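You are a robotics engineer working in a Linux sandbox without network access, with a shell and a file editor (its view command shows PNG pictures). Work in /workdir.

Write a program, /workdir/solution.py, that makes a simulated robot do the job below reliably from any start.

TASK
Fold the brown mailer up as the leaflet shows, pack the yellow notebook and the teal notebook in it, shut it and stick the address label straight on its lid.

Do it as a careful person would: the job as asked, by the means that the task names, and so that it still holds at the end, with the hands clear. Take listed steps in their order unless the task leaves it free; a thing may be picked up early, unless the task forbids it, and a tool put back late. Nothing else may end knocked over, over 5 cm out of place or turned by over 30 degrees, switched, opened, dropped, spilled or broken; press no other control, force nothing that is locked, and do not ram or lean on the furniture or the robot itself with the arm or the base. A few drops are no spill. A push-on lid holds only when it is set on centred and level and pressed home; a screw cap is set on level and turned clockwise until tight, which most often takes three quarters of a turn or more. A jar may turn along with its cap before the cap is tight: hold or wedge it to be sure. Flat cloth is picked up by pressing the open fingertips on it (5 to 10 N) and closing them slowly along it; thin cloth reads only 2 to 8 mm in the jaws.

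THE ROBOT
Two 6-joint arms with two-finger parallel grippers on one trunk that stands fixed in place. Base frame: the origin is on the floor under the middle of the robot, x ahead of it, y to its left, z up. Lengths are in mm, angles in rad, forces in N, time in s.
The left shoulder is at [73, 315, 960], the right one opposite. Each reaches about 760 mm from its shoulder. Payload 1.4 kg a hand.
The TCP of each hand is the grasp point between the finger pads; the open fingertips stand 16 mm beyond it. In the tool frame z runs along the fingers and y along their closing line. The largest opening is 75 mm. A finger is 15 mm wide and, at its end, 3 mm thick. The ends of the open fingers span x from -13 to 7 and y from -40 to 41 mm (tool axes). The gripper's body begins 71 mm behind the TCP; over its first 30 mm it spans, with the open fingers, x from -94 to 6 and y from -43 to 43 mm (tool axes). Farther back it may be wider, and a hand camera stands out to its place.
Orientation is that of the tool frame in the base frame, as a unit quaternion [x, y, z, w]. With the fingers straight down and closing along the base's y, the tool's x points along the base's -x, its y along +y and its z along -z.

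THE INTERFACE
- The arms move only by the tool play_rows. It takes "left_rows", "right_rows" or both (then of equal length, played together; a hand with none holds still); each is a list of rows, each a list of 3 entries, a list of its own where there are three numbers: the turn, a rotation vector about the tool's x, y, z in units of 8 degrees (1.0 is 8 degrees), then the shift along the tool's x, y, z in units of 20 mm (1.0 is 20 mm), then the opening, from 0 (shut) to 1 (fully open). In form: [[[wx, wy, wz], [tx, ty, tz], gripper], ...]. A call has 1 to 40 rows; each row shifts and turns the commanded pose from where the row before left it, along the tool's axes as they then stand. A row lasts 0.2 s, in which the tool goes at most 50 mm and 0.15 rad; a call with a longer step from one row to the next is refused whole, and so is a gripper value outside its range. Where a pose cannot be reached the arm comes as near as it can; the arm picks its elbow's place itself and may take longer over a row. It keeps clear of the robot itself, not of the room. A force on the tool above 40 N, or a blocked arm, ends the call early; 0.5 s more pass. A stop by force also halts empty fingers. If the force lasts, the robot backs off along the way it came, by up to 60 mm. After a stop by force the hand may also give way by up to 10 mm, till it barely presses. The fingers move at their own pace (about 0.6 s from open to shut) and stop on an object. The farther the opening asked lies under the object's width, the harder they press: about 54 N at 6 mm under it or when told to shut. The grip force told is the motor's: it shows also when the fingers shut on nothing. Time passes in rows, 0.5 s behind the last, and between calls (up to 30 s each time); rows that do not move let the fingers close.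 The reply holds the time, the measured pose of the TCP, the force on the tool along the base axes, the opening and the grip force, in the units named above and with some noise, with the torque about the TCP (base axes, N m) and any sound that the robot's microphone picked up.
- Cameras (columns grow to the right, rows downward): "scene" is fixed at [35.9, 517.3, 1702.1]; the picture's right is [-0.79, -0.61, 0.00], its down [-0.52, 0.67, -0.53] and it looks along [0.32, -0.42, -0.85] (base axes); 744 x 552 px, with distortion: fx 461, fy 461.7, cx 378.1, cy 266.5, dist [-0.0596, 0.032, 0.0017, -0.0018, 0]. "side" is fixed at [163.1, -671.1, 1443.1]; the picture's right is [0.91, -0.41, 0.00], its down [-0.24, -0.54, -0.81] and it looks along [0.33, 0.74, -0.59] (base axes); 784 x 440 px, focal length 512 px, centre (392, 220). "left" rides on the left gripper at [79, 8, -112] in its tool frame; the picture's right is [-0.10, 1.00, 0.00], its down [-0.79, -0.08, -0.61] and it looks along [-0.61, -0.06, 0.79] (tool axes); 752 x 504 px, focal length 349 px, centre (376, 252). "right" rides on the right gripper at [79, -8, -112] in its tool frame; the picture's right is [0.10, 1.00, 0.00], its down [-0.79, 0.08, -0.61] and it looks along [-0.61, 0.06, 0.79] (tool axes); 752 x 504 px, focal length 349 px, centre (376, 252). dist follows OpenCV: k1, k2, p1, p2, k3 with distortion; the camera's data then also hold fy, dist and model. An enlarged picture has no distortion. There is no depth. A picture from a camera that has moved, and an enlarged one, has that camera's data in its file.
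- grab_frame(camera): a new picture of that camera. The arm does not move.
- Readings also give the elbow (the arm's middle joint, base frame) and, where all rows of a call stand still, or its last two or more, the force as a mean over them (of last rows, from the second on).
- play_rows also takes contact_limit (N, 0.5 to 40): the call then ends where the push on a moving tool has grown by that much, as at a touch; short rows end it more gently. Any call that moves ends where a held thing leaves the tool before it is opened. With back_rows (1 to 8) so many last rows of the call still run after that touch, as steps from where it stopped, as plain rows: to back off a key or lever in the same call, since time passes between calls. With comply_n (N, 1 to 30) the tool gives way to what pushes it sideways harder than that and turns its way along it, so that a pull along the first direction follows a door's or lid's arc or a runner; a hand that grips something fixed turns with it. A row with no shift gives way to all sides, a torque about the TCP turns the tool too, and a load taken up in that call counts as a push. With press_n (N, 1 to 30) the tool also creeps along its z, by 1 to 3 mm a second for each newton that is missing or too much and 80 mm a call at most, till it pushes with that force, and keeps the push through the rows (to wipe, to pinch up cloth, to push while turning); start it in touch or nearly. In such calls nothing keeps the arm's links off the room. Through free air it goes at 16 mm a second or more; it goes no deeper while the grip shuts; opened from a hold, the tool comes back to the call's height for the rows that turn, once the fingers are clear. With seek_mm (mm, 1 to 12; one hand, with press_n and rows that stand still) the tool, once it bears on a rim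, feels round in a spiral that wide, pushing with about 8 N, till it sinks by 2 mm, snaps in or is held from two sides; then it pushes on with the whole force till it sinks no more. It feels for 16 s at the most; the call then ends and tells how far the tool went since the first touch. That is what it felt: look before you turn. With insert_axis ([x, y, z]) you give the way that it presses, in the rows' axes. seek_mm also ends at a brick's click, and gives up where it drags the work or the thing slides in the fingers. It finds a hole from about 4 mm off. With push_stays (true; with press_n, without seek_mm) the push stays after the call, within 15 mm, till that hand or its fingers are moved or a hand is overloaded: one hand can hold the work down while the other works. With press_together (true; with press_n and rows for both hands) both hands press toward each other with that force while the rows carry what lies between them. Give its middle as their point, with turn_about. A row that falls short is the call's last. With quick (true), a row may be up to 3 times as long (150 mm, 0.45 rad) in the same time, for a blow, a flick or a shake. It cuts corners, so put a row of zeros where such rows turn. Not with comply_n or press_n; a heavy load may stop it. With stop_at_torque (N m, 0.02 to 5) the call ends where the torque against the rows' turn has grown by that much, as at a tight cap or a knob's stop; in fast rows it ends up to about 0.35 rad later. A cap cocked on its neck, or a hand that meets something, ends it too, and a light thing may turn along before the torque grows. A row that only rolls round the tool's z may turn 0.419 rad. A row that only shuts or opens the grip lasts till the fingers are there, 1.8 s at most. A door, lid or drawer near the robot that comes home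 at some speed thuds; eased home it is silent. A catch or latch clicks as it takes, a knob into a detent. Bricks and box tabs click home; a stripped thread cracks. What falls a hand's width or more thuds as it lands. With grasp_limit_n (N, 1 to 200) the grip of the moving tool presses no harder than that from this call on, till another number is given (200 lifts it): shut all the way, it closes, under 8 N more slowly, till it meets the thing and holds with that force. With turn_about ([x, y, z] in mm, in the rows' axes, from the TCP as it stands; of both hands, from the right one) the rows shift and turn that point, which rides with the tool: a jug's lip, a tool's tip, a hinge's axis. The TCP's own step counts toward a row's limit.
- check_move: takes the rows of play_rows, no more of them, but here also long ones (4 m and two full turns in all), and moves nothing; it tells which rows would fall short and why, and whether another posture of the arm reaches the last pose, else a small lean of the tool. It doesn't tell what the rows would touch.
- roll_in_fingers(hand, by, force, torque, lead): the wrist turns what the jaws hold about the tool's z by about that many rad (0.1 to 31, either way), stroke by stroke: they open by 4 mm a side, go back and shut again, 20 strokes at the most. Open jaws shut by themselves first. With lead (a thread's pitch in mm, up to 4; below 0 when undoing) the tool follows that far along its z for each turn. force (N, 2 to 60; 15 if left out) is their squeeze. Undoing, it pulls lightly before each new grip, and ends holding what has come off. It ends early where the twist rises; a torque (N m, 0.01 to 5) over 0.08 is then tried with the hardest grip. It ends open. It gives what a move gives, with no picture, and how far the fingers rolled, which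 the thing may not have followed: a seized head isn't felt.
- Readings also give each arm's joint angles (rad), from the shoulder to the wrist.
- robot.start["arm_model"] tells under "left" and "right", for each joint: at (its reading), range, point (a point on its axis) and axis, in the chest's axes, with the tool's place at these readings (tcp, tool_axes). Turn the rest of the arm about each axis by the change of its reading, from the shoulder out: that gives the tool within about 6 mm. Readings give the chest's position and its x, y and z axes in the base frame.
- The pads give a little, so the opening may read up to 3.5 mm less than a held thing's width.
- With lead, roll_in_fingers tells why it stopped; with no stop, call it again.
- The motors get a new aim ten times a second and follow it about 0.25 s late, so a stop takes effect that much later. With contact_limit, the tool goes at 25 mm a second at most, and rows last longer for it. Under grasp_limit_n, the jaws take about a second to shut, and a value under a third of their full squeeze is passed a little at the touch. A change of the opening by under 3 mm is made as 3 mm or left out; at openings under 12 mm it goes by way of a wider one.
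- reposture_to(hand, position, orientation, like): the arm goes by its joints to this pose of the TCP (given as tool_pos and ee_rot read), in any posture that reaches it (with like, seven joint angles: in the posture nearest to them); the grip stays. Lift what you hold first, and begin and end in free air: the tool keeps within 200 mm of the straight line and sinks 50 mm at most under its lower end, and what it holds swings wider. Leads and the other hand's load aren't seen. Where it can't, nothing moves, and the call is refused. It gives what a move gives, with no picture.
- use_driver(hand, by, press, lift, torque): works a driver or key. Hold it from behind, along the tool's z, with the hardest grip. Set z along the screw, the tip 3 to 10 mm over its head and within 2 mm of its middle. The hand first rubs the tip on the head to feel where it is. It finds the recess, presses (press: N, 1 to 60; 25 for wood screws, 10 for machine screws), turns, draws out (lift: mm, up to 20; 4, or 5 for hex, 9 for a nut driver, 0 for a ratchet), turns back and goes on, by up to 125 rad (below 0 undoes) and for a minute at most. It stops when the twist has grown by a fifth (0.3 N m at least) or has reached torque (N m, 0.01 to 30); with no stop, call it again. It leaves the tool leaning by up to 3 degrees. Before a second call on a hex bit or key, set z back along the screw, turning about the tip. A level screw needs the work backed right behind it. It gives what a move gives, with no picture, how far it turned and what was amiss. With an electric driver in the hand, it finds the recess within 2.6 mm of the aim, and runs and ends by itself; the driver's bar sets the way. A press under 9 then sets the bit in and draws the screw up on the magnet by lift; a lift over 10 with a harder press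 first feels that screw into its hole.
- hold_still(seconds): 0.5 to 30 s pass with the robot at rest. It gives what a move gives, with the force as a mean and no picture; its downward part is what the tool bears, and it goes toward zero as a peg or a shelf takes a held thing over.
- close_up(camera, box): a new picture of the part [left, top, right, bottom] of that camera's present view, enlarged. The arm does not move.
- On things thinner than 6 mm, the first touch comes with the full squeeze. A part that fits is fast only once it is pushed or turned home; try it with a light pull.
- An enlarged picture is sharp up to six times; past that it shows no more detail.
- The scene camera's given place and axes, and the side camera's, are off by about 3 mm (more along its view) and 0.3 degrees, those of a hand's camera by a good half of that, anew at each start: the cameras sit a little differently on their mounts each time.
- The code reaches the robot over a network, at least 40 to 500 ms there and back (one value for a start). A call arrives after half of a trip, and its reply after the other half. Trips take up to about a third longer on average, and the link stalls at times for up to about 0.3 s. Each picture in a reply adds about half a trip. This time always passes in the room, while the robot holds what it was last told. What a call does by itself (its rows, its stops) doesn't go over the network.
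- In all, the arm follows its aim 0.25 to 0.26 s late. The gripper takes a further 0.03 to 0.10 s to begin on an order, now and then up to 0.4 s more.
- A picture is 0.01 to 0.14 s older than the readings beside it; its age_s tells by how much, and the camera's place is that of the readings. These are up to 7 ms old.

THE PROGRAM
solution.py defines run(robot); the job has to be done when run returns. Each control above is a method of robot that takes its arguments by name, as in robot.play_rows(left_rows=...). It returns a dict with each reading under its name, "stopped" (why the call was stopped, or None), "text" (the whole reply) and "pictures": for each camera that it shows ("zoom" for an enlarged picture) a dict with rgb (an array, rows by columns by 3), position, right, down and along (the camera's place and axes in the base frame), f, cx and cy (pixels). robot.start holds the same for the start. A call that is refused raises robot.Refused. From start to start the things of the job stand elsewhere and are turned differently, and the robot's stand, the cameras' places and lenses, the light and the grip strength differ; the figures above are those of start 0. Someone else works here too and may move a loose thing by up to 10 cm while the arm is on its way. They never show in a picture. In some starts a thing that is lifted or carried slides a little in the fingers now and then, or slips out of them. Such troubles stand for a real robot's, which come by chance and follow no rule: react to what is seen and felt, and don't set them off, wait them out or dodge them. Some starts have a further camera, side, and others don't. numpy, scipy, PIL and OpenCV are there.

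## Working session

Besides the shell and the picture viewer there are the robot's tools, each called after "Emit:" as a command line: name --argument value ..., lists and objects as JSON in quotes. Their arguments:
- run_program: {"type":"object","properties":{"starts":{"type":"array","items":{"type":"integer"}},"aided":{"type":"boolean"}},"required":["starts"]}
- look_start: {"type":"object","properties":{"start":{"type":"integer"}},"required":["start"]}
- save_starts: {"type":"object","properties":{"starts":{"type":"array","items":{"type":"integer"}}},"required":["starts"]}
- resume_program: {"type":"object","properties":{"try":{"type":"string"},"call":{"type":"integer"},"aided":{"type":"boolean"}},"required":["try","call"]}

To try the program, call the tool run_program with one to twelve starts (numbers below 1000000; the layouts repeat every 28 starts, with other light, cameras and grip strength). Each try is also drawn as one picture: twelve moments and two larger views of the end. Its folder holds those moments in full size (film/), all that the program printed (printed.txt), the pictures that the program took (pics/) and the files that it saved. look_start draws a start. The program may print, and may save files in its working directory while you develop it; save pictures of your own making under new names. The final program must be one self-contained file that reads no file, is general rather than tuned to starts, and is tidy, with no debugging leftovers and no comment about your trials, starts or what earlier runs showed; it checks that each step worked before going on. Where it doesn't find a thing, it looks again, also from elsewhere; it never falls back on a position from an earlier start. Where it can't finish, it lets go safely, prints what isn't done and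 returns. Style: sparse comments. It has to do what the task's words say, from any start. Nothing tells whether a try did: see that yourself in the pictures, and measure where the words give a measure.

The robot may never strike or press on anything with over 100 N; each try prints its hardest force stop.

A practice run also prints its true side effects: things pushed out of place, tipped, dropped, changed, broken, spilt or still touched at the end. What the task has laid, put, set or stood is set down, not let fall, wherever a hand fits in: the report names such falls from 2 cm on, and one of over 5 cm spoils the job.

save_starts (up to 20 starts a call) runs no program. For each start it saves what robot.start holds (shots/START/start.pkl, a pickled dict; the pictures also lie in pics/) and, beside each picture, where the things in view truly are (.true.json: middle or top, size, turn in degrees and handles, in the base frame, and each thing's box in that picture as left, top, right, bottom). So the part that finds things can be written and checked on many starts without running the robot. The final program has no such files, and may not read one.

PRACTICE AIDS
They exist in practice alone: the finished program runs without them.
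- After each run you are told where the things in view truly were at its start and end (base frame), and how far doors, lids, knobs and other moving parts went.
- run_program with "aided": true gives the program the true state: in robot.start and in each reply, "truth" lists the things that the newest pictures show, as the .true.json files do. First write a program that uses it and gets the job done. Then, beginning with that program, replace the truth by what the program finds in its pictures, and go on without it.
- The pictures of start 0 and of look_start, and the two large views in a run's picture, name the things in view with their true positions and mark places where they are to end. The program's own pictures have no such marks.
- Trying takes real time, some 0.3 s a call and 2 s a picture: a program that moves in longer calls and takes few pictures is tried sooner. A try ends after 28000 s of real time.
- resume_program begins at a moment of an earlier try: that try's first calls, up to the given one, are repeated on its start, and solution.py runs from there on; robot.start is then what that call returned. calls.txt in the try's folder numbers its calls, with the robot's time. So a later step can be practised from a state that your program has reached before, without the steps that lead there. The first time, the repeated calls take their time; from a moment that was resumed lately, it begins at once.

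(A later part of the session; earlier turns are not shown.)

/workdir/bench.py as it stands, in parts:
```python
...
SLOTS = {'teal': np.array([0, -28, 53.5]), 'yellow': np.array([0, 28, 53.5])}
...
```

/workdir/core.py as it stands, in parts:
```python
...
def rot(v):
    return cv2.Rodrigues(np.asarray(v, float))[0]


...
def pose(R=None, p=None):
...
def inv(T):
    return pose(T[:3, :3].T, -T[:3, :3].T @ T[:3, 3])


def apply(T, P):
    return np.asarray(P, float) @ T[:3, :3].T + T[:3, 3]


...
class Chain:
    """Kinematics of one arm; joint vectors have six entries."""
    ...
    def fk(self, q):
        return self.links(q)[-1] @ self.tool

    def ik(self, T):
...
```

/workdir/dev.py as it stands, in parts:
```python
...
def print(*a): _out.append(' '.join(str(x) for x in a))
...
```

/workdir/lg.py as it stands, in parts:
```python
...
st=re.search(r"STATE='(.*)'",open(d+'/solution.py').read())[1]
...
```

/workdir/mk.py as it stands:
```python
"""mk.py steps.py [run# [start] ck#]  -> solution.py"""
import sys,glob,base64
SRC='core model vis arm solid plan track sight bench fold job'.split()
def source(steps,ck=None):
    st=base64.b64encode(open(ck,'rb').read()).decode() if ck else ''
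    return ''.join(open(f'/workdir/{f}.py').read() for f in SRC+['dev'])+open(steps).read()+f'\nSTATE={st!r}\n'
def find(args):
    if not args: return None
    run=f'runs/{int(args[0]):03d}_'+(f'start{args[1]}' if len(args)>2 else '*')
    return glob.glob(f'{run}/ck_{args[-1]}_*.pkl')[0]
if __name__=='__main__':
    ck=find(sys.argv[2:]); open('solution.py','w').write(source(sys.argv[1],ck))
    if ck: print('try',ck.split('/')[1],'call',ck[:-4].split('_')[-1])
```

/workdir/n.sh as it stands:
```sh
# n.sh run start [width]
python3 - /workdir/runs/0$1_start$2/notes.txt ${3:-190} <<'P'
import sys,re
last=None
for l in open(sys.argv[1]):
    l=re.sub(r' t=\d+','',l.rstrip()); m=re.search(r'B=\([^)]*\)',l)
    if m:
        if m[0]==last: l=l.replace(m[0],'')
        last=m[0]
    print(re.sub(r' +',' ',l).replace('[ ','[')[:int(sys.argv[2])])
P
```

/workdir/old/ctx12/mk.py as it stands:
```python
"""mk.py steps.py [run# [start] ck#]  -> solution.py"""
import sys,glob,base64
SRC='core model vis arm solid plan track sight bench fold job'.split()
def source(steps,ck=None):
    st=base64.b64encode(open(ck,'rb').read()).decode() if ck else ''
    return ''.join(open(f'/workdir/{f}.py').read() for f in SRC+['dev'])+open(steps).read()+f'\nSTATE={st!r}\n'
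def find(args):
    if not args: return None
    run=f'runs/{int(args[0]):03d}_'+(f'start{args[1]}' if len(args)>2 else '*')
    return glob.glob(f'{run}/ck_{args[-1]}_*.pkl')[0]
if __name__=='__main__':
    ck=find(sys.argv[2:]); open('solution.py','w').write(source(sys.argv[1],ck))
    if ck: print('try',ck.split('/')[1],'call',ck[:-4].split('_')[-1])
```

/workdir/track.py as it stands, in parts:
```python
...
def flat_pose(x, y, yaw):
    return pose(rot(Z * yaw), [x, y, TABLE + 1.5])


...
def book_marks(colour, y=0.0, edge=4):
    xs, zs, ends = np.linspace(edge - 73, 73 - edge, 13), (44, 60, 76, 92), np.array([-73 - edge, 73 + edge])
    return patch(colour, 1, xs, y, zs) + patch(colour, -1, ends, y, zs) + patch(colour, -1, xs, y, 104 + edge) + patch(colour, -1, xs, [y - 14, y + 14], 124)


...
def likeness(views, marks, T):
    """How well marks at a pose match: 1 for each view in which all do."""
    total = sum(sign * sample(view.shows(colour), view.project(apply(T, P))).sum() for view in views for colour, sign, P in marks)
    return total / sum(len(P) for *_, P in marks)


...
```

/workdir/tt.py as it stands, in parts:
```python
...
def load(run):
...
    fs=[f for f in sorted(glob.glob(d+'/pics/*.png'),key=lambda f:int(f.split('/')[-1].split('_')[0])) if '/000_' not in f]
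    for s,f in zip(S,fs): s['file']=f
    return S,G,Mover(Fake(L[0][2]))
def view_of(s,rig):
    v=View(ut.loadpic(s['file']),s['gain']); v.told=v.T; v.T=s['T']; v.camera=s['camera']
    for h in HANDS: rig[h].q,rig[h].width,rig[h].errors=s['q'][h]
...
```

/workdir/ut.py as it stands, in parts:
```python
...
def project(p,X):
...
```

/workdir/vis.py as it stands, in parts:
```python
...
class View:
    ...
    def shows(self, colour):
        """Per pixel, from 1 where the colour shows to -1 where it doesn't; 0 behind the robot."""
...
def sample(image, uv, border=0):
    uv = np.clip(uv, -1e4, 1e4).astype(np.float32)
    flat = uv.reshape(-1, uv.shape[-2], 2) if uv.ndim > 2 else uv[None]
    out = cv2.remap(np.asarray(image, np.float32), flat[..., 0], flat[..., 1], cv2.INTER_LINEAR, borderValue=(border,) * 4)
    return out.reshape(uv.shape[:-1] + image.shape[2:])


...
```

```bash
cd /workdir; ls runs/063_start1 | head -50; bash n.sh 63 1 200 | sed -n '/bend the tuck/,$p' | cut -c1-200
```

```text
calls.txt
ck_0_80.pkl
ck_10_523.pkl
ck_11_539.pkl
ck_12_575.pkl
ck_13_619.pkl
ck_14_639.pkl
ck_1_116.pkl
ck_2_158.pkl
ck_3_187.pkl
ck_4_284.pkl
ck_5_359.pkl
ck_6_395.pkl
ck_7_419.pkl
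ck_8_475.pkl
ck_9_504.pkl
film
film.png
log.pkl
notes.txt
pics
printed.txt
shots.pkl
solution.py
== bend the tuck flap 0 #504 real=2110 cpu=164
settle [404.3 -6.5 -90.9] 3 -> None -7 1
fit left [-28.7 -7.8 70.2 40.2 309.7] 13.6
glance 104/166 y+1.6 wingR-2.4
gripped #512 B=(404.3,-6.6,-91.0) |r e=[3.9 -0.1 -3.3] F=[0.6 -0.6 1.3] w=2
twisted #513 tuck=86 lid=-4 back=88 |r e=[4.6 0.7 1.3] F=[-0.6 2.4 -0.9] w=2
look q=0.71 n=676 risi err: front-2.4 #522 B=(404.3,-6.5,-90.9) tuck=47 lid=1 back=90
== fold the tuck flap 0 #523 real=2180 cpu=167
settle [403.9 -5.9 -90.8] 3 -> None -7 1
glance 132/151 y+1.2
arc #526 tuck=114 lid=10 |r e=[1.5 -16.2 -12.6] F=[1.8 0.5 -4.2] w=38
 [527] stopped in r .. stopped in row 6 (right hand): the held thing left the tool; the commanded pose is now the measured one
arc #528 tuck=142 lid=7 |r e=[2.2 -11.6 -3.3] F=[-1. 2. -5.8] w=22
wiped #529 tuck=160 lid=3 |r e=[-0.8 -0.9 5.4] F=[-1.1 1. -3.2] w=22
nipped #531 B=(416.2,-6.5,-90.1) tuck=172 lid=11 |r e=[-1.7 -6.6 4.2] F=[-1.6 2.5 -3.5] w=7
resync right [-2.3 -1. 0.6]
look q=0.70 n=688 lesi err: y-1.3 front-1.9 #538 B=(413.3,-8.1,-91.3) tuck=104 lid=2
== shut the lid 0 #539 real=2240 cpu=168
settle [414.1 -9.4 -91.2] 7 -> None -3 1
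glance 96/129 x+1.1 front-3.7 back-2.3 lid+4.9
lid 17 #544 B=(412.6,-8.4,-91.6) tuck=119 lid=10 back=92 |r e=[5.7 4.8 -7.1] F=[-0.1 -0.6 -2.6] w=29
lid 32 #545 B=(411.7,-8.5,-91.8) tuck=121 lid=20 |r e=[4.9 13. 1.4] F=[-0.9 -1. -3.9] w=28
lid 47 #546 B=(408.6,-8.1,-92.2) tuck=124 lid=35 |r e=[3. 9.5 3. ] F=[-1.5 -0.3 -5.7] w=28
lid 62 #547 tuck=119 lid=58 |r e=[3.2 1. -0.3] F=[-0.7 0.5 -4.5] w=28
lid 77 #548 tuck=104 lid=76 |r e=[2.7 0.8 -2.1] F=[-0.6 0.3 -3.8] w=33
lid 92 #549 tuck=103 lid=90 front=89 |r e=[2.5 2.5 2.9] F=[-1.5 1.3 -7.3] w=37
pressed #551 |r e=[3.1 0.5 1. ] F=[-0.6 0.8 -15. ] w=37
look q=0.71 n=349 lesi err: front+2.8 back-2.6 lid+2.0 #556 B=(408.5,-7.8,-92.1) lid=56
== shut the lid 1 #556 real=2310 cpu=170
settle [409. -7.1 -92.1] 5 -> None -5 1
lid 63 #560 B=(409.2,-8.6,-91.9) lid=69 |r e=[6.4 -3. -7.9] F=[0.1 0.4 -1.6] w=28
lid 69 #561 lid=74 |r e=[6. -1.8 -7.3] F=[-0.3 0.3 -2. ] w=28
lid 75 #562 lid=76 |r e=[6.6 0.1 -7.4] F=[0. -0.3 -0.1] w=31
lid 81 #563 lid=80 |r e=[6.6 3.2 -5.4] F=[-0.3 -0.3 -1.4] w=34
lid 86 #564 lid=86 |r e=[5.7 3.5 -5.2] F=[-0.7 -0.6 -2.3] w=37
lid 92 #565 lid=91 |r e=[5.9 4. -2.9] F=[-1.2 -0.4 -3.5] w=37
pressed #567 tuck=104 |r e=[6.4 1.8 -4.2] F=[-0.6 -0.7 -11.1] w=37
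look q=0.75 n=380 lesi unsure err: x-2.1 y-1.2 back-2.1 #572 B=(409.3,-8.6,-92.0) lid=90
look q=0.71 n=625 lesiri err: #574 B=(409.2,-8.7,-92.1)
== stick the label on 0 #575 real=2368 cpu=173
settle [409.5 -9.2 -91.9] 6 -> None -4 1
found label #580 [429.3 -349.3 761.5] -123.7 [0.83, 0.85] err [2.4 0.3 0. ] 0.3
fit right [18.4 -10.4 33.3] 14.2
found label near #582 [427.7 -348.8 763.1] -124.1 [0.45] err [0.8 0.8 1.6] -0.1
gripped L[340.3 29.1 78.5] yaw-32 tilt0 #585 B=(409.2,-8.6,-91.9) |r e=[-0.8 2.7 0.2] F=[-0.6 -0.7 -0.5] w=0
peeled L[327.8 11.6 135.5] yaw-32 tilt24 #586 |r e=[-0.2 5.3 0.6] F=[-2. -4. -0.6] w=0
above L[3.5 15.8 98.5] yaw-0 tilt39 #587 |r e=[0.3 6.1 0.1] F=[0.1 -2.8 0.5] w=0
found label held #589 [422.1 -12.1 865.6] -89.8 [0.84] err [-2.8 0.5 5.6] 2.2
fit left [-63. 18.2 -14.5 32.2 349.4] 20.0
glance 42/42 y+1.0
down 55 L[-0.7 21.1 82.5] yaw-2 tilt39 #594 B=(408.8,-8.6,-91.9) tuck=104 lid=91 |r e=[-1.9 5.1 1. ] F=[-0.4 -2.2 0.9] w=0
down 35 L[1.3 21.1 68.5] yaw-2 tilt26 #595 |r e=[-0.1 8. 0.2] F=[-0.3 -3. 0.8] w=0
down 20 L[0.5 15.1 61.5] yaw-2 tilt15 #596 |r e=[-0.6 6.1 0.9] F=[-0.3 -2. 0.6] w=0
down 5 L[1.5 14.4 54.5] yaw-2 tilt3 #597 B=(408.6,-8.6,-91.9) |r e=[0.1 7.9 4.8] F=[-0.6 -2.5 0.6] w=0
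fit left [-2.8 25.7 -14.4 30.4 314.7] 20.0
let go L[1.4 12.4 48.5] yaw-2 tilt3 #603 B=(408.6,-7.6,-92.5) |r e=[-0.1 7.9 -0.4] F=[0.1 -3.5 0.5] w=15 |l e=[-2.7 -1.8 -3.5] F=[0.2 0.1 -5.9] w=0
fit left [15.] 20.0
dabbed L[2.2 12.4 51.5] yaw-2 tilt2 #608 B=(399.6,-6.9,-92.2) lid=87 |l e=[-2. 1.7 -2.5] F=[0.2 -0.5 1.5] w=34
look q=0.65 n=415 lesi err: x+2.9 front+3.1 back-2.7 lid+4.4 #612 B=(399.6,-7.1,-92.2) lid=57
found label stuck #614 [417.4 -11.9 811. ] -92.1 [0.62, 4.75, 13.34, 0.0] err [-3.5 -2.3 -25. ] 1.9
Not done well: the label is off the middle of the lid, or askew.
look q=0.79 n=284 lesc err: x-1.6 y-1.9 back-4.2 lid+5.4 #618 B=(399.7,-6.9,-92.3)
== shut the lid 0 #619 real=2550 cpu=182
settle [398.1 -8.8 -92. ] 3 -> None -7 1
glance 56/58 x-1.0 y+1.1 lid-2.6
lid 67 #624 B=(401.2,-7.5,-91.9) lid=71 |r e=[5.4 -1.4 -8.7] F=[0.2 0.1 -1. ] w=28
lid 72 #625 lid=74 |r e=[5.1 0.4 -5.4] F=[0.1 -0.2 -0.9] w=28
lid 77 #626 lid=75 |r e=[5.5 2.5 -4.7] F=[-0.2 -0.4 -1. ] w=32
lid 82 #627 lid=80 |r e=[5.3 3.3 -3.7] F=[-0.3 -0.3 -1.7] w=36
lid 87 #628 lid=87 |r e=[4.9 3.1 -6.2] F=[-0.4 -0.5 -1.7] w=36
lid 92 #629 lid=91 |r e=[5.3 3.5 -5.6] F=[-0.7 -0.4 -2.5] w=36
pressed #631 tuck=104 |r e=[5.5 1.5 -7. ] F=[-0.2 -0.9 -10. ] w=36
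look q=0.72 n=413 risi unsure err: #636 lid=90
look q=0.70 n=676 risile err: #638 B=(401.1,-7.6,-91.9)
== END 0 #641 real=2612 cpu=184
L[1.5 12.7 48.5] yaw-1 tilt1[-0.6 7.1 5.5] tilt180[-5.6 7.9 12.5] tilt180 #641 B=(401.3,-7.6,-92.0)
```

```bash
cd /workdir; cat lg.py | head -30; cat tt.py; cat > /tmp/q1.py <<'E'
import sys,pickle; sys.path.insert(0,'/workdir')
import mk; exec(mk.source('/workdir/st.py',None)); import builtins; print=builtins.print
L=pickle.load(open('/workdir/runs/063_start1/log.pkl','rb'))
h='right'; c=Chain(h); cmd=c.fk(np.delete(L[0][2][h+'_joint angles'],2))
for i,(n,k,r) in enumerate(L):
    for w,t,g in k.get(h+'_rows',[]): cmd=cmd@pose(rot(np.radians(8)*np.array(w)),20*np.array(t))
    if h+'_joint angles' not in r: continue
    q=np.delete(r[h+'_joint angles'],2)
    if r.get('stopped'): cmd=c.fk(q); print(i,'STOP')
    if i>570 and h+'_rows' in k: print(i,len(k[h+'_rows']),np.degrees(q).round(0),'dq',np.round(np.degrees(q-c.ik(cmd)[0]),2).tolist(),(c.fk(q)-cmd)[:3,3],c.fk(q)[:3,3],r[h+'_wrist_force'],[l for l in r['text'].split('\n') if 'reach' in l or 'clear' in l or 'short' in l])
E
python /tmp/q1.py
```

```text
"""lg.py run# a b hand [tipy]: per call tip position in the blank frame"""
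import sys,glob,pickle,numpy as np
sys.argv,args=sys.argv[:1],sys.argv[1:]
from off import *
d=sorted(glob.glob(f'runs/{args[0]}*'))[-1]; L=pickle.load(open(d+'/log.pkl','rb'))
ck=sorted(glob.glob(d+'/ck_*.pkl'),key=lambda f:int(f[:-4].split('_')[-1]))[-1]
job,n,truth,done=thaw(open(ck,'rb').read(),None); n0=int(open(d+'/solution.py').read().count('zzzz'))
import re,base64
st=re.search(r"STATE='(.*)'",open(d+'/solution.py').read())[1]
n0=thaw(base64.b64decode(st),None)[1] if st else 0
a=job.rig[args[3]]; tip=np.array([0,float(args[4]) if len(args)>4 else 0,16]); T={}; old={}
for i,(name,k,r) in enumerate(L):
    for t in r.get('truth',[]): T[t['name']]=t
    if a.hand+'_joint angles' in r: a.update(r)
    if int(args[1])<=i+n0<=int(args[2]) and name=='play_rows':
        B,A=true_state({**truth,**T},{t['name'] for t in r.get('truth',[])}); B=job.G@B
        print(i+n0,len(k.get(a.hand+'_rows',[])),apply(inv(B)@a.true(),tip),'F',a.force@B[:3,:3],'w',a.width,{k:round(v) for k,v in A.items() if abs(v-old.get(k,v))>.9}); old=A
"""helpers: views + truth from a run's shots"""
import sys; _a=sys.argv; sys.argv=_a[:1]
from off import *
sys.argv=_a
import ut
def load(run):
    d=glob.glob(f'/workdir/runs/{run}')[0]; S,G,K=pickle.loads(zlib.decompress(open(d+'/shots.pkl','rb').read())); LOOKS[:]=K; L=pickle.load(open(d+'/log.pkl','rb'))
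    fs=[f for f in sorted(glob.glob(d+'/pics/*.png'),key=lambda f:int(f.split('/')[-1].split('_')[0])) if '/000_' not in f]
    for s,f in zip(S,fs): s['file']=f
    return S,G,Mover(Fake(L[0][2]))
def view_of(s,rig):
    v=View(ut.loadpic(s['file']),s['gain']); v.told=v.T; v.T=s['T']; v.camera=s['camera']
    for h in HANDS: rig[h].q,rig[h].width,rig[h].errors=s['q'][h]
    v.hidden=np.unpackbits(s['hidden'])[:v.h*v.w].reshape(v.h,v.w); return v
def state_of(s,G):
    B,A=true_state(s['truth'],s['fresh']); B=G@B
    return np.r_[B[:2,3],np.degrees(yaw_of(B)),[A.get(n,0) for n in NAMES[1:]]]
def overlay(t,state=None,W=600):
    ims=[]
    for k,v,poses,E in t.edges(t.state if state is None else state):
        im=np.clip(255*(v.rgb/255)**.8,0,255).astype(np.uint8); im[v.hidden>0]//=2; m,sh=contrasts(v,E,2.5); uv=E.uv
        f=W/max(v.w,v.h/.74); im=cv2.resize(im,None,fx=f,fy=f,interpolation=cv2.INTER_AREA)
        for p,a,b in zip(uv,m,sh): cv2.circle(im,np.int32((p+.5)*f*16-8),18,(0,200,0) if b>.13 and abs(a)<1.5 else (255,0,0),-1,shift=4)
        o=np.zeros((int(W*.74)+1,W+1,3),np.uint8); o[:im.shape[0],:im.shape[1]]=im; ims.append(o)
    return ims
KEYS=['x','y','yaw']+NAMES[1:]
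def diff(a,b,lim=1.5): return ' '.join(f'{k}{d:+.1f}' for k,d in zip(KEYS,a-b) if abs(d)>lim or k in KEYS[:3])

def relook(S,rig,k):
    job=Bench.__new__(Bench); job.B,job.angles,job.locked=k['B'],dict(k['angles']),k['locked']
    views=[view_of(S[i],rig) for i in k['shots']]
    return job.track(views,k['sigma'][0],{n:(a,b) for n,(a,_,b) in k['loose'].items()})

def setg(**k):
    import off; off.__dict__.update(k)
62 STOP
63 STOP
91 STOP
527 STOP
573 16 [ 47.  -2. 123.  23. 101.  46.] dq [0.02, 0.19, -0.29, 0.44, 0.11, -0.15] [-0.1 -0.4 -0.3] [312.  -28.  936.7] [0.0, -1.3, 0.7] []
577 14 [ -3.  18.  98.  44.  91. -22.] dq [0.18, -0.18, 0.32, -0.69, 0.69, 0.13] [ 1.3 -0.8  0.3] [ 448.9 -342.8  918.5] [-3.2, -0.2, -1.1] []
579 15 [-6. 31. 69. 73. 97. 52.] dq [0.25, 0.06, -0.02, -0.38, -0.13, -0.48] [ 1.5  1.8 -0.3] [ 470.1 -327.3  956.4] [-4.3, 0.6, -1.8] []
581 36 [ 34.  27. 145. -26. 160. -42.] dq [-0.61, -0.28, 0.81, -2.24, -0.52, -2.04] [ 0.9 -3.   0.8] [ 371.1 -293.5  858.2] [-0.1, 1.3, 0.5] []
583 6 [ 28.  31. 145. -39. 158. -52.] dq [-0.31, 0.18, 0.16, -1.28, 0.11, -1.21] [ 0.8 -1.6  1.1] [ 389.8 -313.2  849.9] [-0.9, -0.7, 0.8] []
584 3 [ 28.  30. 145. -38. 158. -51.] dq [-0.42, 0.72, 0.05, -1.44, 0.05, -1.07] [ 0.8 -2.2 -1.2] [ 390.4 -312.8  854.6] [2.3, 2.1, -4.1] []
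585 1 [ 28.  30. 145. -38. 158. -51.] dq [-0.19, 0.83, 0.05, -1.67, 0.34, -1.07] [ 0.6 -1.2 -0.9] [ 390.2 -311.8  854.8] [-0.9, 0.0, 0.6] []
586 17 [ 32.  11. 143. -12. 160. -45.] dq [-0.52, 0.72, 0.46, -2.36, -0.11, -1.51] [ 1.6 -2.2 -2.4] [ 376.6 -300.5  923.9] [0.6, -0.9, -4.0] []
587 19 [ 63.  37.  95.  25. 147. -34.] dq [-0.42, 0.01, 0.68, -1.12, 0.36, -0.79] [ 2.7 -3.2 -1.2] [387.1   7.5 902.2] [1.0, -0.8, 0.5] []
594 5 [ 63.  43.  89.  29. 148. -31.] dq [-0.18, -0.01, 0.21, -0.52, -0.37, -0.82] [ 1.2 -0.2 -1.1] [394.1  12.6 886.7] [-0.9, -2.8, 0.6] []
595 6 [ 63.  45.  91.  27. 149. -30.] dq [-0.62, 0.28, -0.39, -0.49, -0.14, -1.19] [ 5.  -0.9 -0. ] [388.3  13.2 865.7] [1.3, 0.6, 1.0] []
596 5 [ 64.  47.  92.  26. 149. -28.] dq [-0.41, 0.03, -0.25, -0.22, -0.21, -0.67] [ 3.1 -0.4  0.6] [380.3  14.4 851.3] [1.4, 0.8, 0.5] []
597 5 [ 65.  48.  92.  24. 149. -28.] dq [-0.64, -0.44, -0.25, -0.09, 0.0, -0.76] [ 4.9 -1.3  4.4] [379.4  14.  840. ] [0.1, -0.8, 2.4] []
602 4 [ 65.  48.  92.  24. 150. -28.] dq [-0.59, 0.78, -0.05, -1.04, 0.93, -0.61] [ 4.7 -3.1 -2.5] [379.6  13.1 840.9] [1.2, 1.5, -1.3] []
603 13 [ 69.  47.  94.  30. 150. -20.] dq [-0.54, 1.12, -0.18, -1.11, 0.49, -0.84] [ 4.3 -1.6 -5.3] [344.6  16.1 838.4] [1.0, 1.2, -0.1] []
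605 29 [-16. -13. 109.  66.  87. -20.] dq [0.57, 0.09, -0.11, -0.51, 0.54, 0.05] [2.8 0.2 0.6] [ 296.7 -374.1 1010.6] [-1.6, 0.4, -0.8] []
621 17 [ 41.  25.  88.  48.  75. -49.] dq [-0.51, -0.09, -0.15, 0.34, 0.3, 0.1] [ 2.7 -3.9  1.1] [379.5  -7.3 918.1] [-2.2, -1.7, 0.0] []
623 6 [ 42.  28.  93.  43.  75. -49.] dq [0.03, -0.11, -0.73, -0.18, -0.38, -0.17] [3.  4.3 4.5] [369.3  -9.5 874.2] [-5.0, -4.8, 0.5] []
624 4 [ 42.  28.  94.  41.  77. -48.] dq [-0.3, -0.33, 0.1, -0.45, -0.37, -0.32] [2.4 0.5 2.2] [367.3 -10.4 868. ] [1.1, 0.7, 1.4] []
625 4 [ 43.  28.  95.  40.  78. -48.] dq [-0.32, -0.23, -0.0, -0.48, -0.1, -0.53] [3.6 0.2 2. ] [364.7  -9.6 863.5] [1.0, -0.1, 1.5] []
626 4 [ 43.  28.  97.  38.  78. -47.] dq [-0.41, 0.07, -0.31, -0.45, 0.29, -0.23] [ 5.5 -0.3  1.3] [361.9  -9.7 856.3] [2.1, 0.7, 1.0] []
627 4 [ 44.  28.  99.  36.  78. -47.] dq [-0.55, -0.29, -0.29, -0.49, 0.37, -0.58] [ 7.2 -0.5  3.7] [358.8  -9.3 849.1] [1.0, 1.1, 0.5] []
628 4 [ 44.  29. 100.  34.  78. -47.] dq [-0.47, -0.31, -0.33, -0.66, 0.45, -0.62] [7.8 0.5 4.1] [356.3  -8.5 838.1] [-0.9, -1.8, 2.3] []
629 4 [ 44.  30. 101.  32.  78. -47.] dq [-0.5, -0.21, -0.65, -0.24, 0.57, -0.7] [8.3 0.2 4.5] [356.   -8.7 829.4] [-0.2, -1.3, 1.3] []
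630 8 [ 45.  30. 101.  32.  79. -47.] dq [-0.11, -2.34, -2.33, -3.18, 0.64, -0.7] [27.  22.4 26.2] [354.   -8.7 828.1] [1.2, 0.3, 9.5] []
632 17 [ 44.  24.  92.  46.  78. -47.] dq [-0.3, 0.66, 0.52, -0.59, 0.4, -0.24] [ 2.  -2.9 -6.8] [359.3  -5.7 905.2] [1.9, 2.1, -0.9] []
633 16 [-16. -13. 109.  65.  87. -20.] dq [0.46, 0.03, 0.41, -0.91, 0.02, 0.01] [ 2.9  1.2 -1.6] [ 296.4 -373.9 1008.5] [-2.4, 2.5, -3.0] []
634 13 [ 24.   3. 123.  18.  68.  29.] dq [-0.58, 0.32, -0.3, -0.01, 0.36, -0.87] [ 4.3 -3.7 -1. ] [358.2 -77.4 925.6] [0.3, -1.1, -0.3] []
641 11 [-16. -12. 107.  67.  87. -20.] dq [0.35, 0.89, -0.98, 0.29, -0.38, 0.45] [3.7 2.  1.1] [ 299.  -374.  1013.6] [0.3, 0.9, -1.4] []
```

```bash
cd /workdir; for s in 0 1 12 13 21; do echo "--- $s"; grep -E "^found|^==|Trying|STUCK|Refused" runs/063_start$s/notes.txt | sed -E 's/ +/ /g' | cut -c1-170 | grep -v "^== .* 0 #" | head -24; done
```

```text
--- 0
found notebook holder #57 [464.2 416.4 761.5] -16.9 [0.47, 0.25] teal [ 3.8 -4.4 0. ] yellow [ 2.9 -4.1 0. ]
found notebook holder #59 [465.2 416.1 761.5] -16.9 [0.46, 0.25, 0.71] teal [ 4.8 -4.4 0. ] yellow [ 4. -4.1 0. ]
found label #61 [824.2 51.6 761.5] 17.7 [0.0, 0.0] err [394.4 323.7 0. ] 101.6
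found label #62 [824.2 51.6 761.5] 17.7 [0.0, 0.0, 0.0] err [394.4 323.7 0. ] 101.6
found label #65 [824.2 51.6 761.5] 17.7 [0.0, 0.0, 0.0, 0.0] err [394.4 323.7 0. ] 101.6
found label #68 [827.2 49.3 761.5] 20.0 [0.0, 0.0, 0.0, 0.0, 0.26] err [397.5 321.4 0. ] 103.9
found label #69 [830.6 75. 761.5] 94.9 [0.0, 0.0, 0.0, 0.0, 0.41, 0.41] err [400.8 347.2 0. ] 178.8
found label #70 [830.6 75. 761.5] 94.9 [0.0, 0.0, 0.0, 0.0, 0.41, 0.41, 0.41] err [400.8 347.2 0. ] 178.8
found label #71 [830.6 75. 761.5] 94.9 [0.0, 0.0, 0.0, 0.0, 0.41, 0.41, 0.41, 0.41] err [400.8 347.2 0. ] 178.8
Trying again to find the things: the label is not in sight.
== find the things 1 #74 t=158 real=735 cpu=79
found notebook holder #127 [463.4 423.9 761.5] -18.0 [0.53, 0.28] teal [0.3 2.6 0. ] yellow [0.6 2.9 0. ]
found notebook holder #129 [459.4 417.8 761.5] -16.9 [0.38, 0.05, 0.37] teal [-1.1 -4.4 0. ] yellow [-1.9 -4.1 0. ]
found notebook holder #132 [459.4 417.8 761.5] -16.9 [0.38, 0.05, 0.37, 0.0] teal [-1.1 -4.4 0. ] yellow [-1.9 -4.1 0. ]
found notebook holder #135 [460.2 417.4 761.5] -16.9 [0.38, 0.05, 0.38, 0.0, 0.03] teal [-0.3 -4.6 0. ] yellow [-1.1 -4.2 0. ]
found notebook holder #137 [459.2 417.7 761.5] -16.9 [0.38, 0.04, 0.38, 0.0, 0.04, 0.67] teal [-1.3 -4.6 0. ] yellow [-2.1 -4.2 0. ]
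found notebook holder #139 [461.1 417.1 761.5] -16.9 [0.39, 0.05, 0.36, 0.0, 0.03, 0.66, 0.36] teal [ 0.7 -4.6 0. ] yellow [-0.1 -4.2 0. ]
found label #141 [817.4 50.6 761.5] 7.4 [0.39, 0.39] err [387.5 322.7 0. ] 91.3
found label #142 [817.4 50.6 761.5] 7.4 [0.39, 0.39, 0.39] err [387.5 322.7 0. ] 91.3
found label #145 [819.5 52.6 761.5] 15.4 [0.38, 0.37, 0.38, 0.12] err [389.7 324.7 0. ] 99.3
found label #148 [819.5 48.5 761.5] 13.1 [0.38, 0.38, 0.39, 0.13, 0.23] err [389.7 320.6 0. ] 97.0
found label #149 [831.3 40.5 761.5] 14.3 [0.28, 0.28, 0.28, 0.29, 0.39, 0.39] err [401.5 312.6 0. ] 98.2
found label #150 [830. 48.6 761.5] 13.1 [0.27, 0.27, 0.27, 0.23, 0.4, 0.4, 0.4] err [400.2 320.7 0. ] 97.0
found label #151 [830.3 48.9 761.5] 14.3 [0.26, 0.26, 0.27, 0.24, 0.4, 0.4, 0.4, 0.4] err [400.5 321. 0. ] 98.2
--- 1
found notebook holder #55 [556.4 243.8 761.5] -4.9 [0.45, 0.32] teal [ 3.2 -0.2 0. ] yellow [ 3.9 -0.3 0. ]
found notebook holder #57 [557.1 244.8 761.5] -4.9 [0.46, 0.27, 0.14] teal [3.7 0.8 0. ] yellow [4.5 0.7 0. ]
found notebook holder #60 [557.1 244.8 761.5] -4.9 [0.46, 0.27, 0.14, 0.0] teal [3.7 0.8 0. ] yellow [4.5 0.7 0. ]
found notebook holder #66 [557.1 244.8 761.5] -4.9 [0.46, 0.27, 0.14, 0.0, -0.05] teal [3.7 0.8 0. ] yellow [4.5 0.7 0. ]
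found notebook holder #68 [556. 243.9 761.5] -4.9 [0.45, 0.31, 0.1, 0.0, -0.05, 0.6] teal [ 2.7 -0.2 0. ] yellow [ 3.5 -0.3 0. ]
found notebook holder #70 [555.1 244.9 761.5] -4.9 [0.46, 0.27, 0.14, 0.0, -0.05, 0.62, 0.47] teal [1.7 0.8 0. ] yellow [2.5 0.6 0. ]
found label #75 [ 428.4 -349.8 761.5] -121.4 [0.83, 0.87] err [ 1.5 -0.2 0. ] 2.6
Trying again to lift the front wall: stopped in row 5 (right hand): the force on the tool passed its limit at 40 N (the readings are from after the stop); the commanded p
== lift the front wall 1 #99 t=236 real=802 cpu=81
found notebook holder #364 [552.2 246.2 761.5] -3.7 [0.7, 0.14] teal [-0.7 1.8 0. ] yellow [-1. 1.7 0. ]
found notebook holder #366 [553.2 246.1 761.5] -3.7 [0.69, 0.14, 0.33] teal [0.3 1.8 0. ] yellow [-0. 1.6 0. ]
found notebook holder #369 [553.2 246.1 761.5] -3.7 [0.69, 0.14, 0.33, -0.06] teal [0.3 1.8 0. ] yellow [-0. 1.6 0. ]
found notebook holder #371 [553.2 246.1 761.5] -3.7 [0.69, 0.14, 0.33, -0.06, 0.0] teal [0.3 1.8 0. ] yellow [-0. 1.6 0. ]
found notebook holder #373 [553.2 246.1 761.5] -3.7 [0.69, 0.14, 0.33, -0.06, 0.0, 0.69] teal [0.3 1.8 0. ] yellow [-0. 1.6 0. ]
found notebook holder #375 [553.2 246.1 761.5] -3.7 [0.69, 0.14, 0.33, -0.06, 0.0, 0.69, 0.37] teal [0.3 1.8 0. ] yellow [-0. 1.6 0. ]
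found notebook holder #400 [556.8 240.8 761.5] -3.7 [0.54, 0.63] yellow [ 4.1 -5.4 0. ]
== fold a wing of the lid 1 #447 t=1172 real=1907 cpu=148
== shut the lid 1 #556 t=1480 real=2310 cpu=170
found label #580 [ 429.3 -349.3 761.5] -123.7 [0.83, 0.85] err [2.4 0.3 0. ] 0.3
found label near #582 [ 427.7 -348.8 763.1] -124.1 [0.45] err [0.8 0.8 1.6] -0.1
found label held #589 [422.1 -12.1 865.6] -89.8 [0.84] err [-2.8 0.5 5.6] 2.2
found label stuck #614 [417.4 -11.9 811. ] -92.1 [0.62, 4.75, 13.34, 0.0] err [ -3.5 -2.3 -25. ] 1.9
--- 12
found notebook holder #57 [467. 291. 761.5] 1.1 [0.38, 0.76] teal [ 0.1 -4.4 0. ] yellow [ 0.2 -4.4 0. ]
found label #60 [748.7 10.9 761.5] -169.1 [0.4, 0.4] err [356.7 385.8 0. ] -87.4
found label #61 [748.2 7.7 761.5] -168.0 [0.38, 0.38, 0.38] err [356.2 382.6 0. ] -86.2
found label #63 [748.7 10.9 761.5] -169.1 [0.4, 0.4, 0.4, 0.27] err [356.7 385.8 0. ] -87.4
found label #65 [748.2 7.7 761.5] -168.0 [0.38, 0.38, 0.38, 0.28, 0.31] err [356.2 382.6 0. ] -86.2
found label #67 [748.2 7.7 761.5] -168.0 [0.38, 0.38, 0.38, 0.28, 0.31, 0.43] err [356.2 382.6 0. ] -86.2
found label #68 [751.2 9.2 761.5] -171.4 [0.4, 0.4, 0.4, 0.3, 0.32, 0.42, 0.42] err [359.2 384.1 0. ] -89.7
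found label #69 [751.1 10.2 761.5] -173.7 [0.39, 0.39, 0.39, 0.29, 0.32, 0.43, 0.43, 0.43] err [359.1 385.1 0. ] -92.0
Trying again to find the things: the label is not in sight.
== find the things 1 #72 t=150 real=728 cpu=79
found notebook holder #132 [470. 292. 761.5] 2.3 [0.22, 0.16] teal [ 3.7 -3.2 0. ] yellow [ 2.7 -3.2 0. ]
found notebook holder #136 [469. 292. 761.5] 2.3 [0.22, 0.16, 0.48] teal [ 2.7 -3.2 0. ] yellow [ 1.7 -3.2 0. ]
found notebook holder #138 [469. 292. 761.5] 2.3 [0.22, 0.16, 0.48, 0.0] teal [ 2.7 -3.2 0. ] yellow [ 1.7 -3.2 0. ]
Refused: row 1 steps farther than a row can; nothing moved
--- 13
found notebook holder #57 [424.8 227.7 761.5] -6.0 [0.36, 0.53] teal [2.6 5.8 0. ] yellow [3.8 5.6 0. ]
found notebook holder #59 [424.8 227.7 761.5] -6.0 [0.36, 0.53, -0.04] teal [2.6 5.8 0. ] yellow [3.8 5.6 0. ]
found notebook holder #62 [424.6 226.8 761.5] -6.0 [0.37, 0.51, -0.04, 0.53] teal [2.4 4.8 0. ] yellow [3.7 4.6 0. ]
found notebook holder #68 [421.1 221.1 761.5] -4.9 [0.34, 0.38, -0.06, 0.58, 0.25] teal [ 0.1 -1.2 0. ] yellow [ 0.2 -1.5 0. ]
found notebook holder #70 [421.1 221.1 761.5] -6.0 [0.34, 0.39, -0.06, 0.58, 0.23, 0.27] teal [-0.4 -1.2 0. ] yellow [ 0.8 -1.4 0. ]
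found notebook holder #72 [421.1 221.1 761.5] -6.0 [0.34, 0.39, -0.06, 0.58, 0.23, 0.27, -0.03] teal [-0.4 -1.2 0. ] yellow [ 0.8 -1.4 0. ]
found notebook holder #73 [421.1 221.1 761.5] -4.9 [0.34, 0.38, -0.06, 0.58, 0.25, 0.25, -0.03, -0.03] teal [ 0.1 -1.2 0. ] yellow [ 0.2 -1.5 0. ]
Trying again to find the things: the notebook holder is not in sight.
== find the things 1 #77 t=159 real=736 cpu=80
found notebook holder #131 [424. 220.2 761.5] -4.9 [0.45, 0.28] teal [ 2.4 -2.7 0. ] yellow [ 2.4 -2.9 0. ]
found notebook holder #133 [424. 220.2 761.5] -4.9 [0.45, 0.28, 0.39] teal [ 2.4 -2.7 0. ] yellow [ 2.4 -2.9 0. ]
found notebook holder #136 [424. 220.2 761.5] -4.9 [0.45, 0.28, 0.39, 0.25] teal [ 2.4 -2.7 0. ] yellow [ 2.4 -3. 0. ]
found notebook holder #139 [423.1 221.3 761.5] -4.9 [0.45, 0.26, 0.41, 0.23, 0.6] teal [ 1.4 -1.7 0. ] yellow [ 1.4 -1.9 0. ]
found notebook holder #141 [423.1 221.3 761.5] -4.9 [0.45, 0.26, 0.41, 0.23, 0.6, 0.13] teal [ 1.4 -1.7 0. ] yellow [ 1.4 -1.9 0. ]
found notebook holder #143 [423.1 221.3 761.5] -4.9 [0.45, 0.26, 0.41, 0.23, 0.6, 0.13, -0.06] teal [ 1.4 -1.7 0. ] yellow [ 1.4 -1.9 0. ]
found notebook holder #145 [423.1 221.3 761.5] -4.9 [0.45, 0.26, 0.41, 0.23, 0.6, 0.13, -0.06, -0.04] teal [ 1.4 -1.7 0. ] yellow [ 1.4 -1.9 0. ]
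Trying again to find the things: the notebook holder is not in sight.
== find the things 2 #149 t=319 real=884 cpu=106
found notebook holder #207 [428. 219.9 761.5] -6.0 [0.47, 0.26] teal [ 5.5 -2.9 0. ] yellow [ 6.6 -3.1 0. ]
found notebook holder #209 [426. 220. 761.5] -4.9 [0.47, 0.25, 0.39] teal [ 4. -3. 0.] yellow [ 4. -3.3 0. ]
found notebook holder #212 [425. 220.1 761.5] -4.9 [0.46, 0.25, 0.4, 0.55] teal [ 3. -3. 0.] yellow [ 3. -3.3 0. ]
found label #216 [ 547.5 -441.4 761.5] -121.1 [0.87, 0.76] err [0.4 0.5 0. ] -1.4
Trying again to fold the back wall: there is no room for the right hand.
== fold the back wall 1 #410 t=944 real=1466 cpu=164
--- 21
found notebook holder #57 [378.5 340.3 761.5] 30.0 [0.14, 0.27] teal [ 5.1 -3.9 0. ] yellow [ 3.9 -3.8 0. ]
found notebook holder #59 [375. 338.3 761.5] 30.0 [0.11, 0.27, 0.19] teal [ 1.1 -3.9 0. ] yellow [-0.1 -3.8 0. ]
found notebook holder #61 [375. 338.3 761.5] 30.0 [0.11, 0.27, 0.19, 0.0] teal [ 1.1 -3.9 0. ] yellow [-0.1 -3.8 0. ]
found notebook holder #63 [375. 338.3 761.5] 30.0 [0.11, 0.27, 0.19, 0.0, 0.31] teal [ 1.1 -3.9 0. ] yellow [-0.1 -3.8 0. ]
Refused: row 1 steps farther than a row can; nothing moved
```

```bash
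cd /workdir; cat ut.py; cat > /tmp/q2.py <<'E'
import sys; sys.path.insert(0,'/workdir')
from tt import *
def holder_of(s,G):
    t=s['truth']; a,b=(apply(G,t[c+' notebook']['centre'])[:2] for c in ('teal','yellow'))
    return flat_pose(*(a+b)/2,np.arctan2(*(b-a)[::-1])-np.pi/2)
ims=[]
for run,ns in (('063_start21',(55,57,59,61)),('063_start1',(54,55,57,60,66,68)),('063_start0',(55,57))):
    S,G,rig=load(run)
    for s in S:
        if s['n'] in ns or s['n']-1 in ns and 0:
            v=view_of(s,rig); T=holder_of(s,G); im=v.rgb.copy(); im[v.hidden>0]//=2
            marks=[m for c in SLOTS for m in book_marks(c,SLOTS[c][1])]
            im=cv2.resize(im,None,fx=2,fy=2,interpolation=cv2.INTER_CUBIC)
            for c,sg,P in marks:
                uv=v.project(apply(T,P)); val=sample(v.shows(c),uv)*sg
                for p,x in zip(uv,val): cv2.circle(im,np.int32(p*2+.5),2,(0,255,0) if x>.3 else (255,0,0) if x<-.3 else (255,255,255),-1)
            c=np.clip(np.int32(v.project(apply(T,[0,0,60]))*2),[330,250],[1504-330,1008-250])
            im=cv2.resize(im[c[1]-250:c[1]+250,c[0]-330:c[0]+330],(440,333),interpolation=cv2.INTER_AREA)
            cv2.putText(im,f"{run[4:]} {s['n']} {likeness([v],marks,T):.2f} {apply(inv(T),v.T[:3,3]).round()}",(5,15),0,.45,(255,255,0),1); ims.append(im)
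while len(ims)%3: ims.append(ims[0]*0)
cv2.imwrite('v/a.png',np.vstack([np.hstack(ims[i:i+3]) for i in range(0,len(ims),3)])[...,::-1])
E
python /tmp/q2.py
```

```text
import json,glob,pickle,numpy as np,cv2
np.set_printoptions(precision=1,suppress=True,linewidth=200)
def loadpic(path):
    p=json.load(open(path[:-4]+'.json'))
    p={k:(np.array(v,float) if isinstance(v,list) else v) for k,v in p.items()}
    p['rgb']=cv2.imread(path)[:,:,::-1].copy()
    return p
def start(n): return pickle.load(open(f'/workdir/shots/{n}/start.pkl','rb'))
def truth(n):
    th={}
    for f in glob.glob(f'/workdir/shots/{n}/pics/*.true.json'):
        for t in json.load(open(f))['things']: th[t['name']]=t
    return th
def project(p,X):
    X=np.asarray(X,float)-p['position']
    z=X@p['along']; x=X@p['right']/z; y=X@p['down']/z
    if 'dist' in p:
        k1,k2,p1,p2,k3=p['dist']; r2=x*x+y*y; g=1+k1*r2+k2*r2*r2+k3*r2**3
        x,y=x*g+2*p1*x*y+p2*(r2+2*x*x), y*g+p1*(r2+2*y*y)+2*p2*x*y
    uv=np.stack([p['f']*x+p['cx'],p.get('fy',p['f'])*y+p['cy']],-1)
    uv[z<=0]=-1e4
    return uv
def ortho(p,o,ex,ey,w,h):
    u,v=np.meshgrid(np.arange(w),np.arange(h))
    X=np.array(o)+u[...,None]*np.array(ex)+v[...,None]*np.array(ey)
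    uv=project(p,X).astype(np.float32)
    return cv2.remap(p['rgb'],uv[...,0],uv[...,1],cv2.INTER_CUBIC)
def save(n,im): cv2.imwrite('/workdir/v/'+n,np.ascontiguousarray(im[:,:,::-1]))
def grid(ims,c):
    ims=list(ims)
    while len(ims)%c: ims.append(ims[0]*0)
    return np.vstack([np.hstack(ims[i:i+c]) for i in range(0,len(ims),c)])
def plot(xs,ys,cols=None,title='',size=(330,250),line=False):
    im=np.full((size[1],size[0],3),255,np.uint8); xs=np.asarray(xs,float); ys=np.asarray(ys,float)
    x0,x1,y0,y1=xs.min(),xs.max()+1e-9,ys.min(),ys.max()+1e-9
    pts=np.c_[45+(xs-x0)/(x1-x0)*(size[0]-55),size[1]-25-(ys-y0)/(y1-y0)*(size[1]-50)].astype(int)
    for i,p in enumerate(pts): cv2.circle(im,p,3,(0,0,0) if cols is None else ((255,0,0) if cols[i]>0 else (0,0,255)),-1)
    if line: cv2.polylines(im,[pts],False,(100,100,100))
    for t,p in ((title,(60,14)),('%.2f'%y1,(0,28)),('%.2f'%y0,(0,size[1]-22)),('%.2f'%x0,(40,size[1]-5)),('%.2f'%x1,(size[0]-45,size[1]-5))): cv2.putText(im,t,p,0,.45,(0,0,0))
    return im
```

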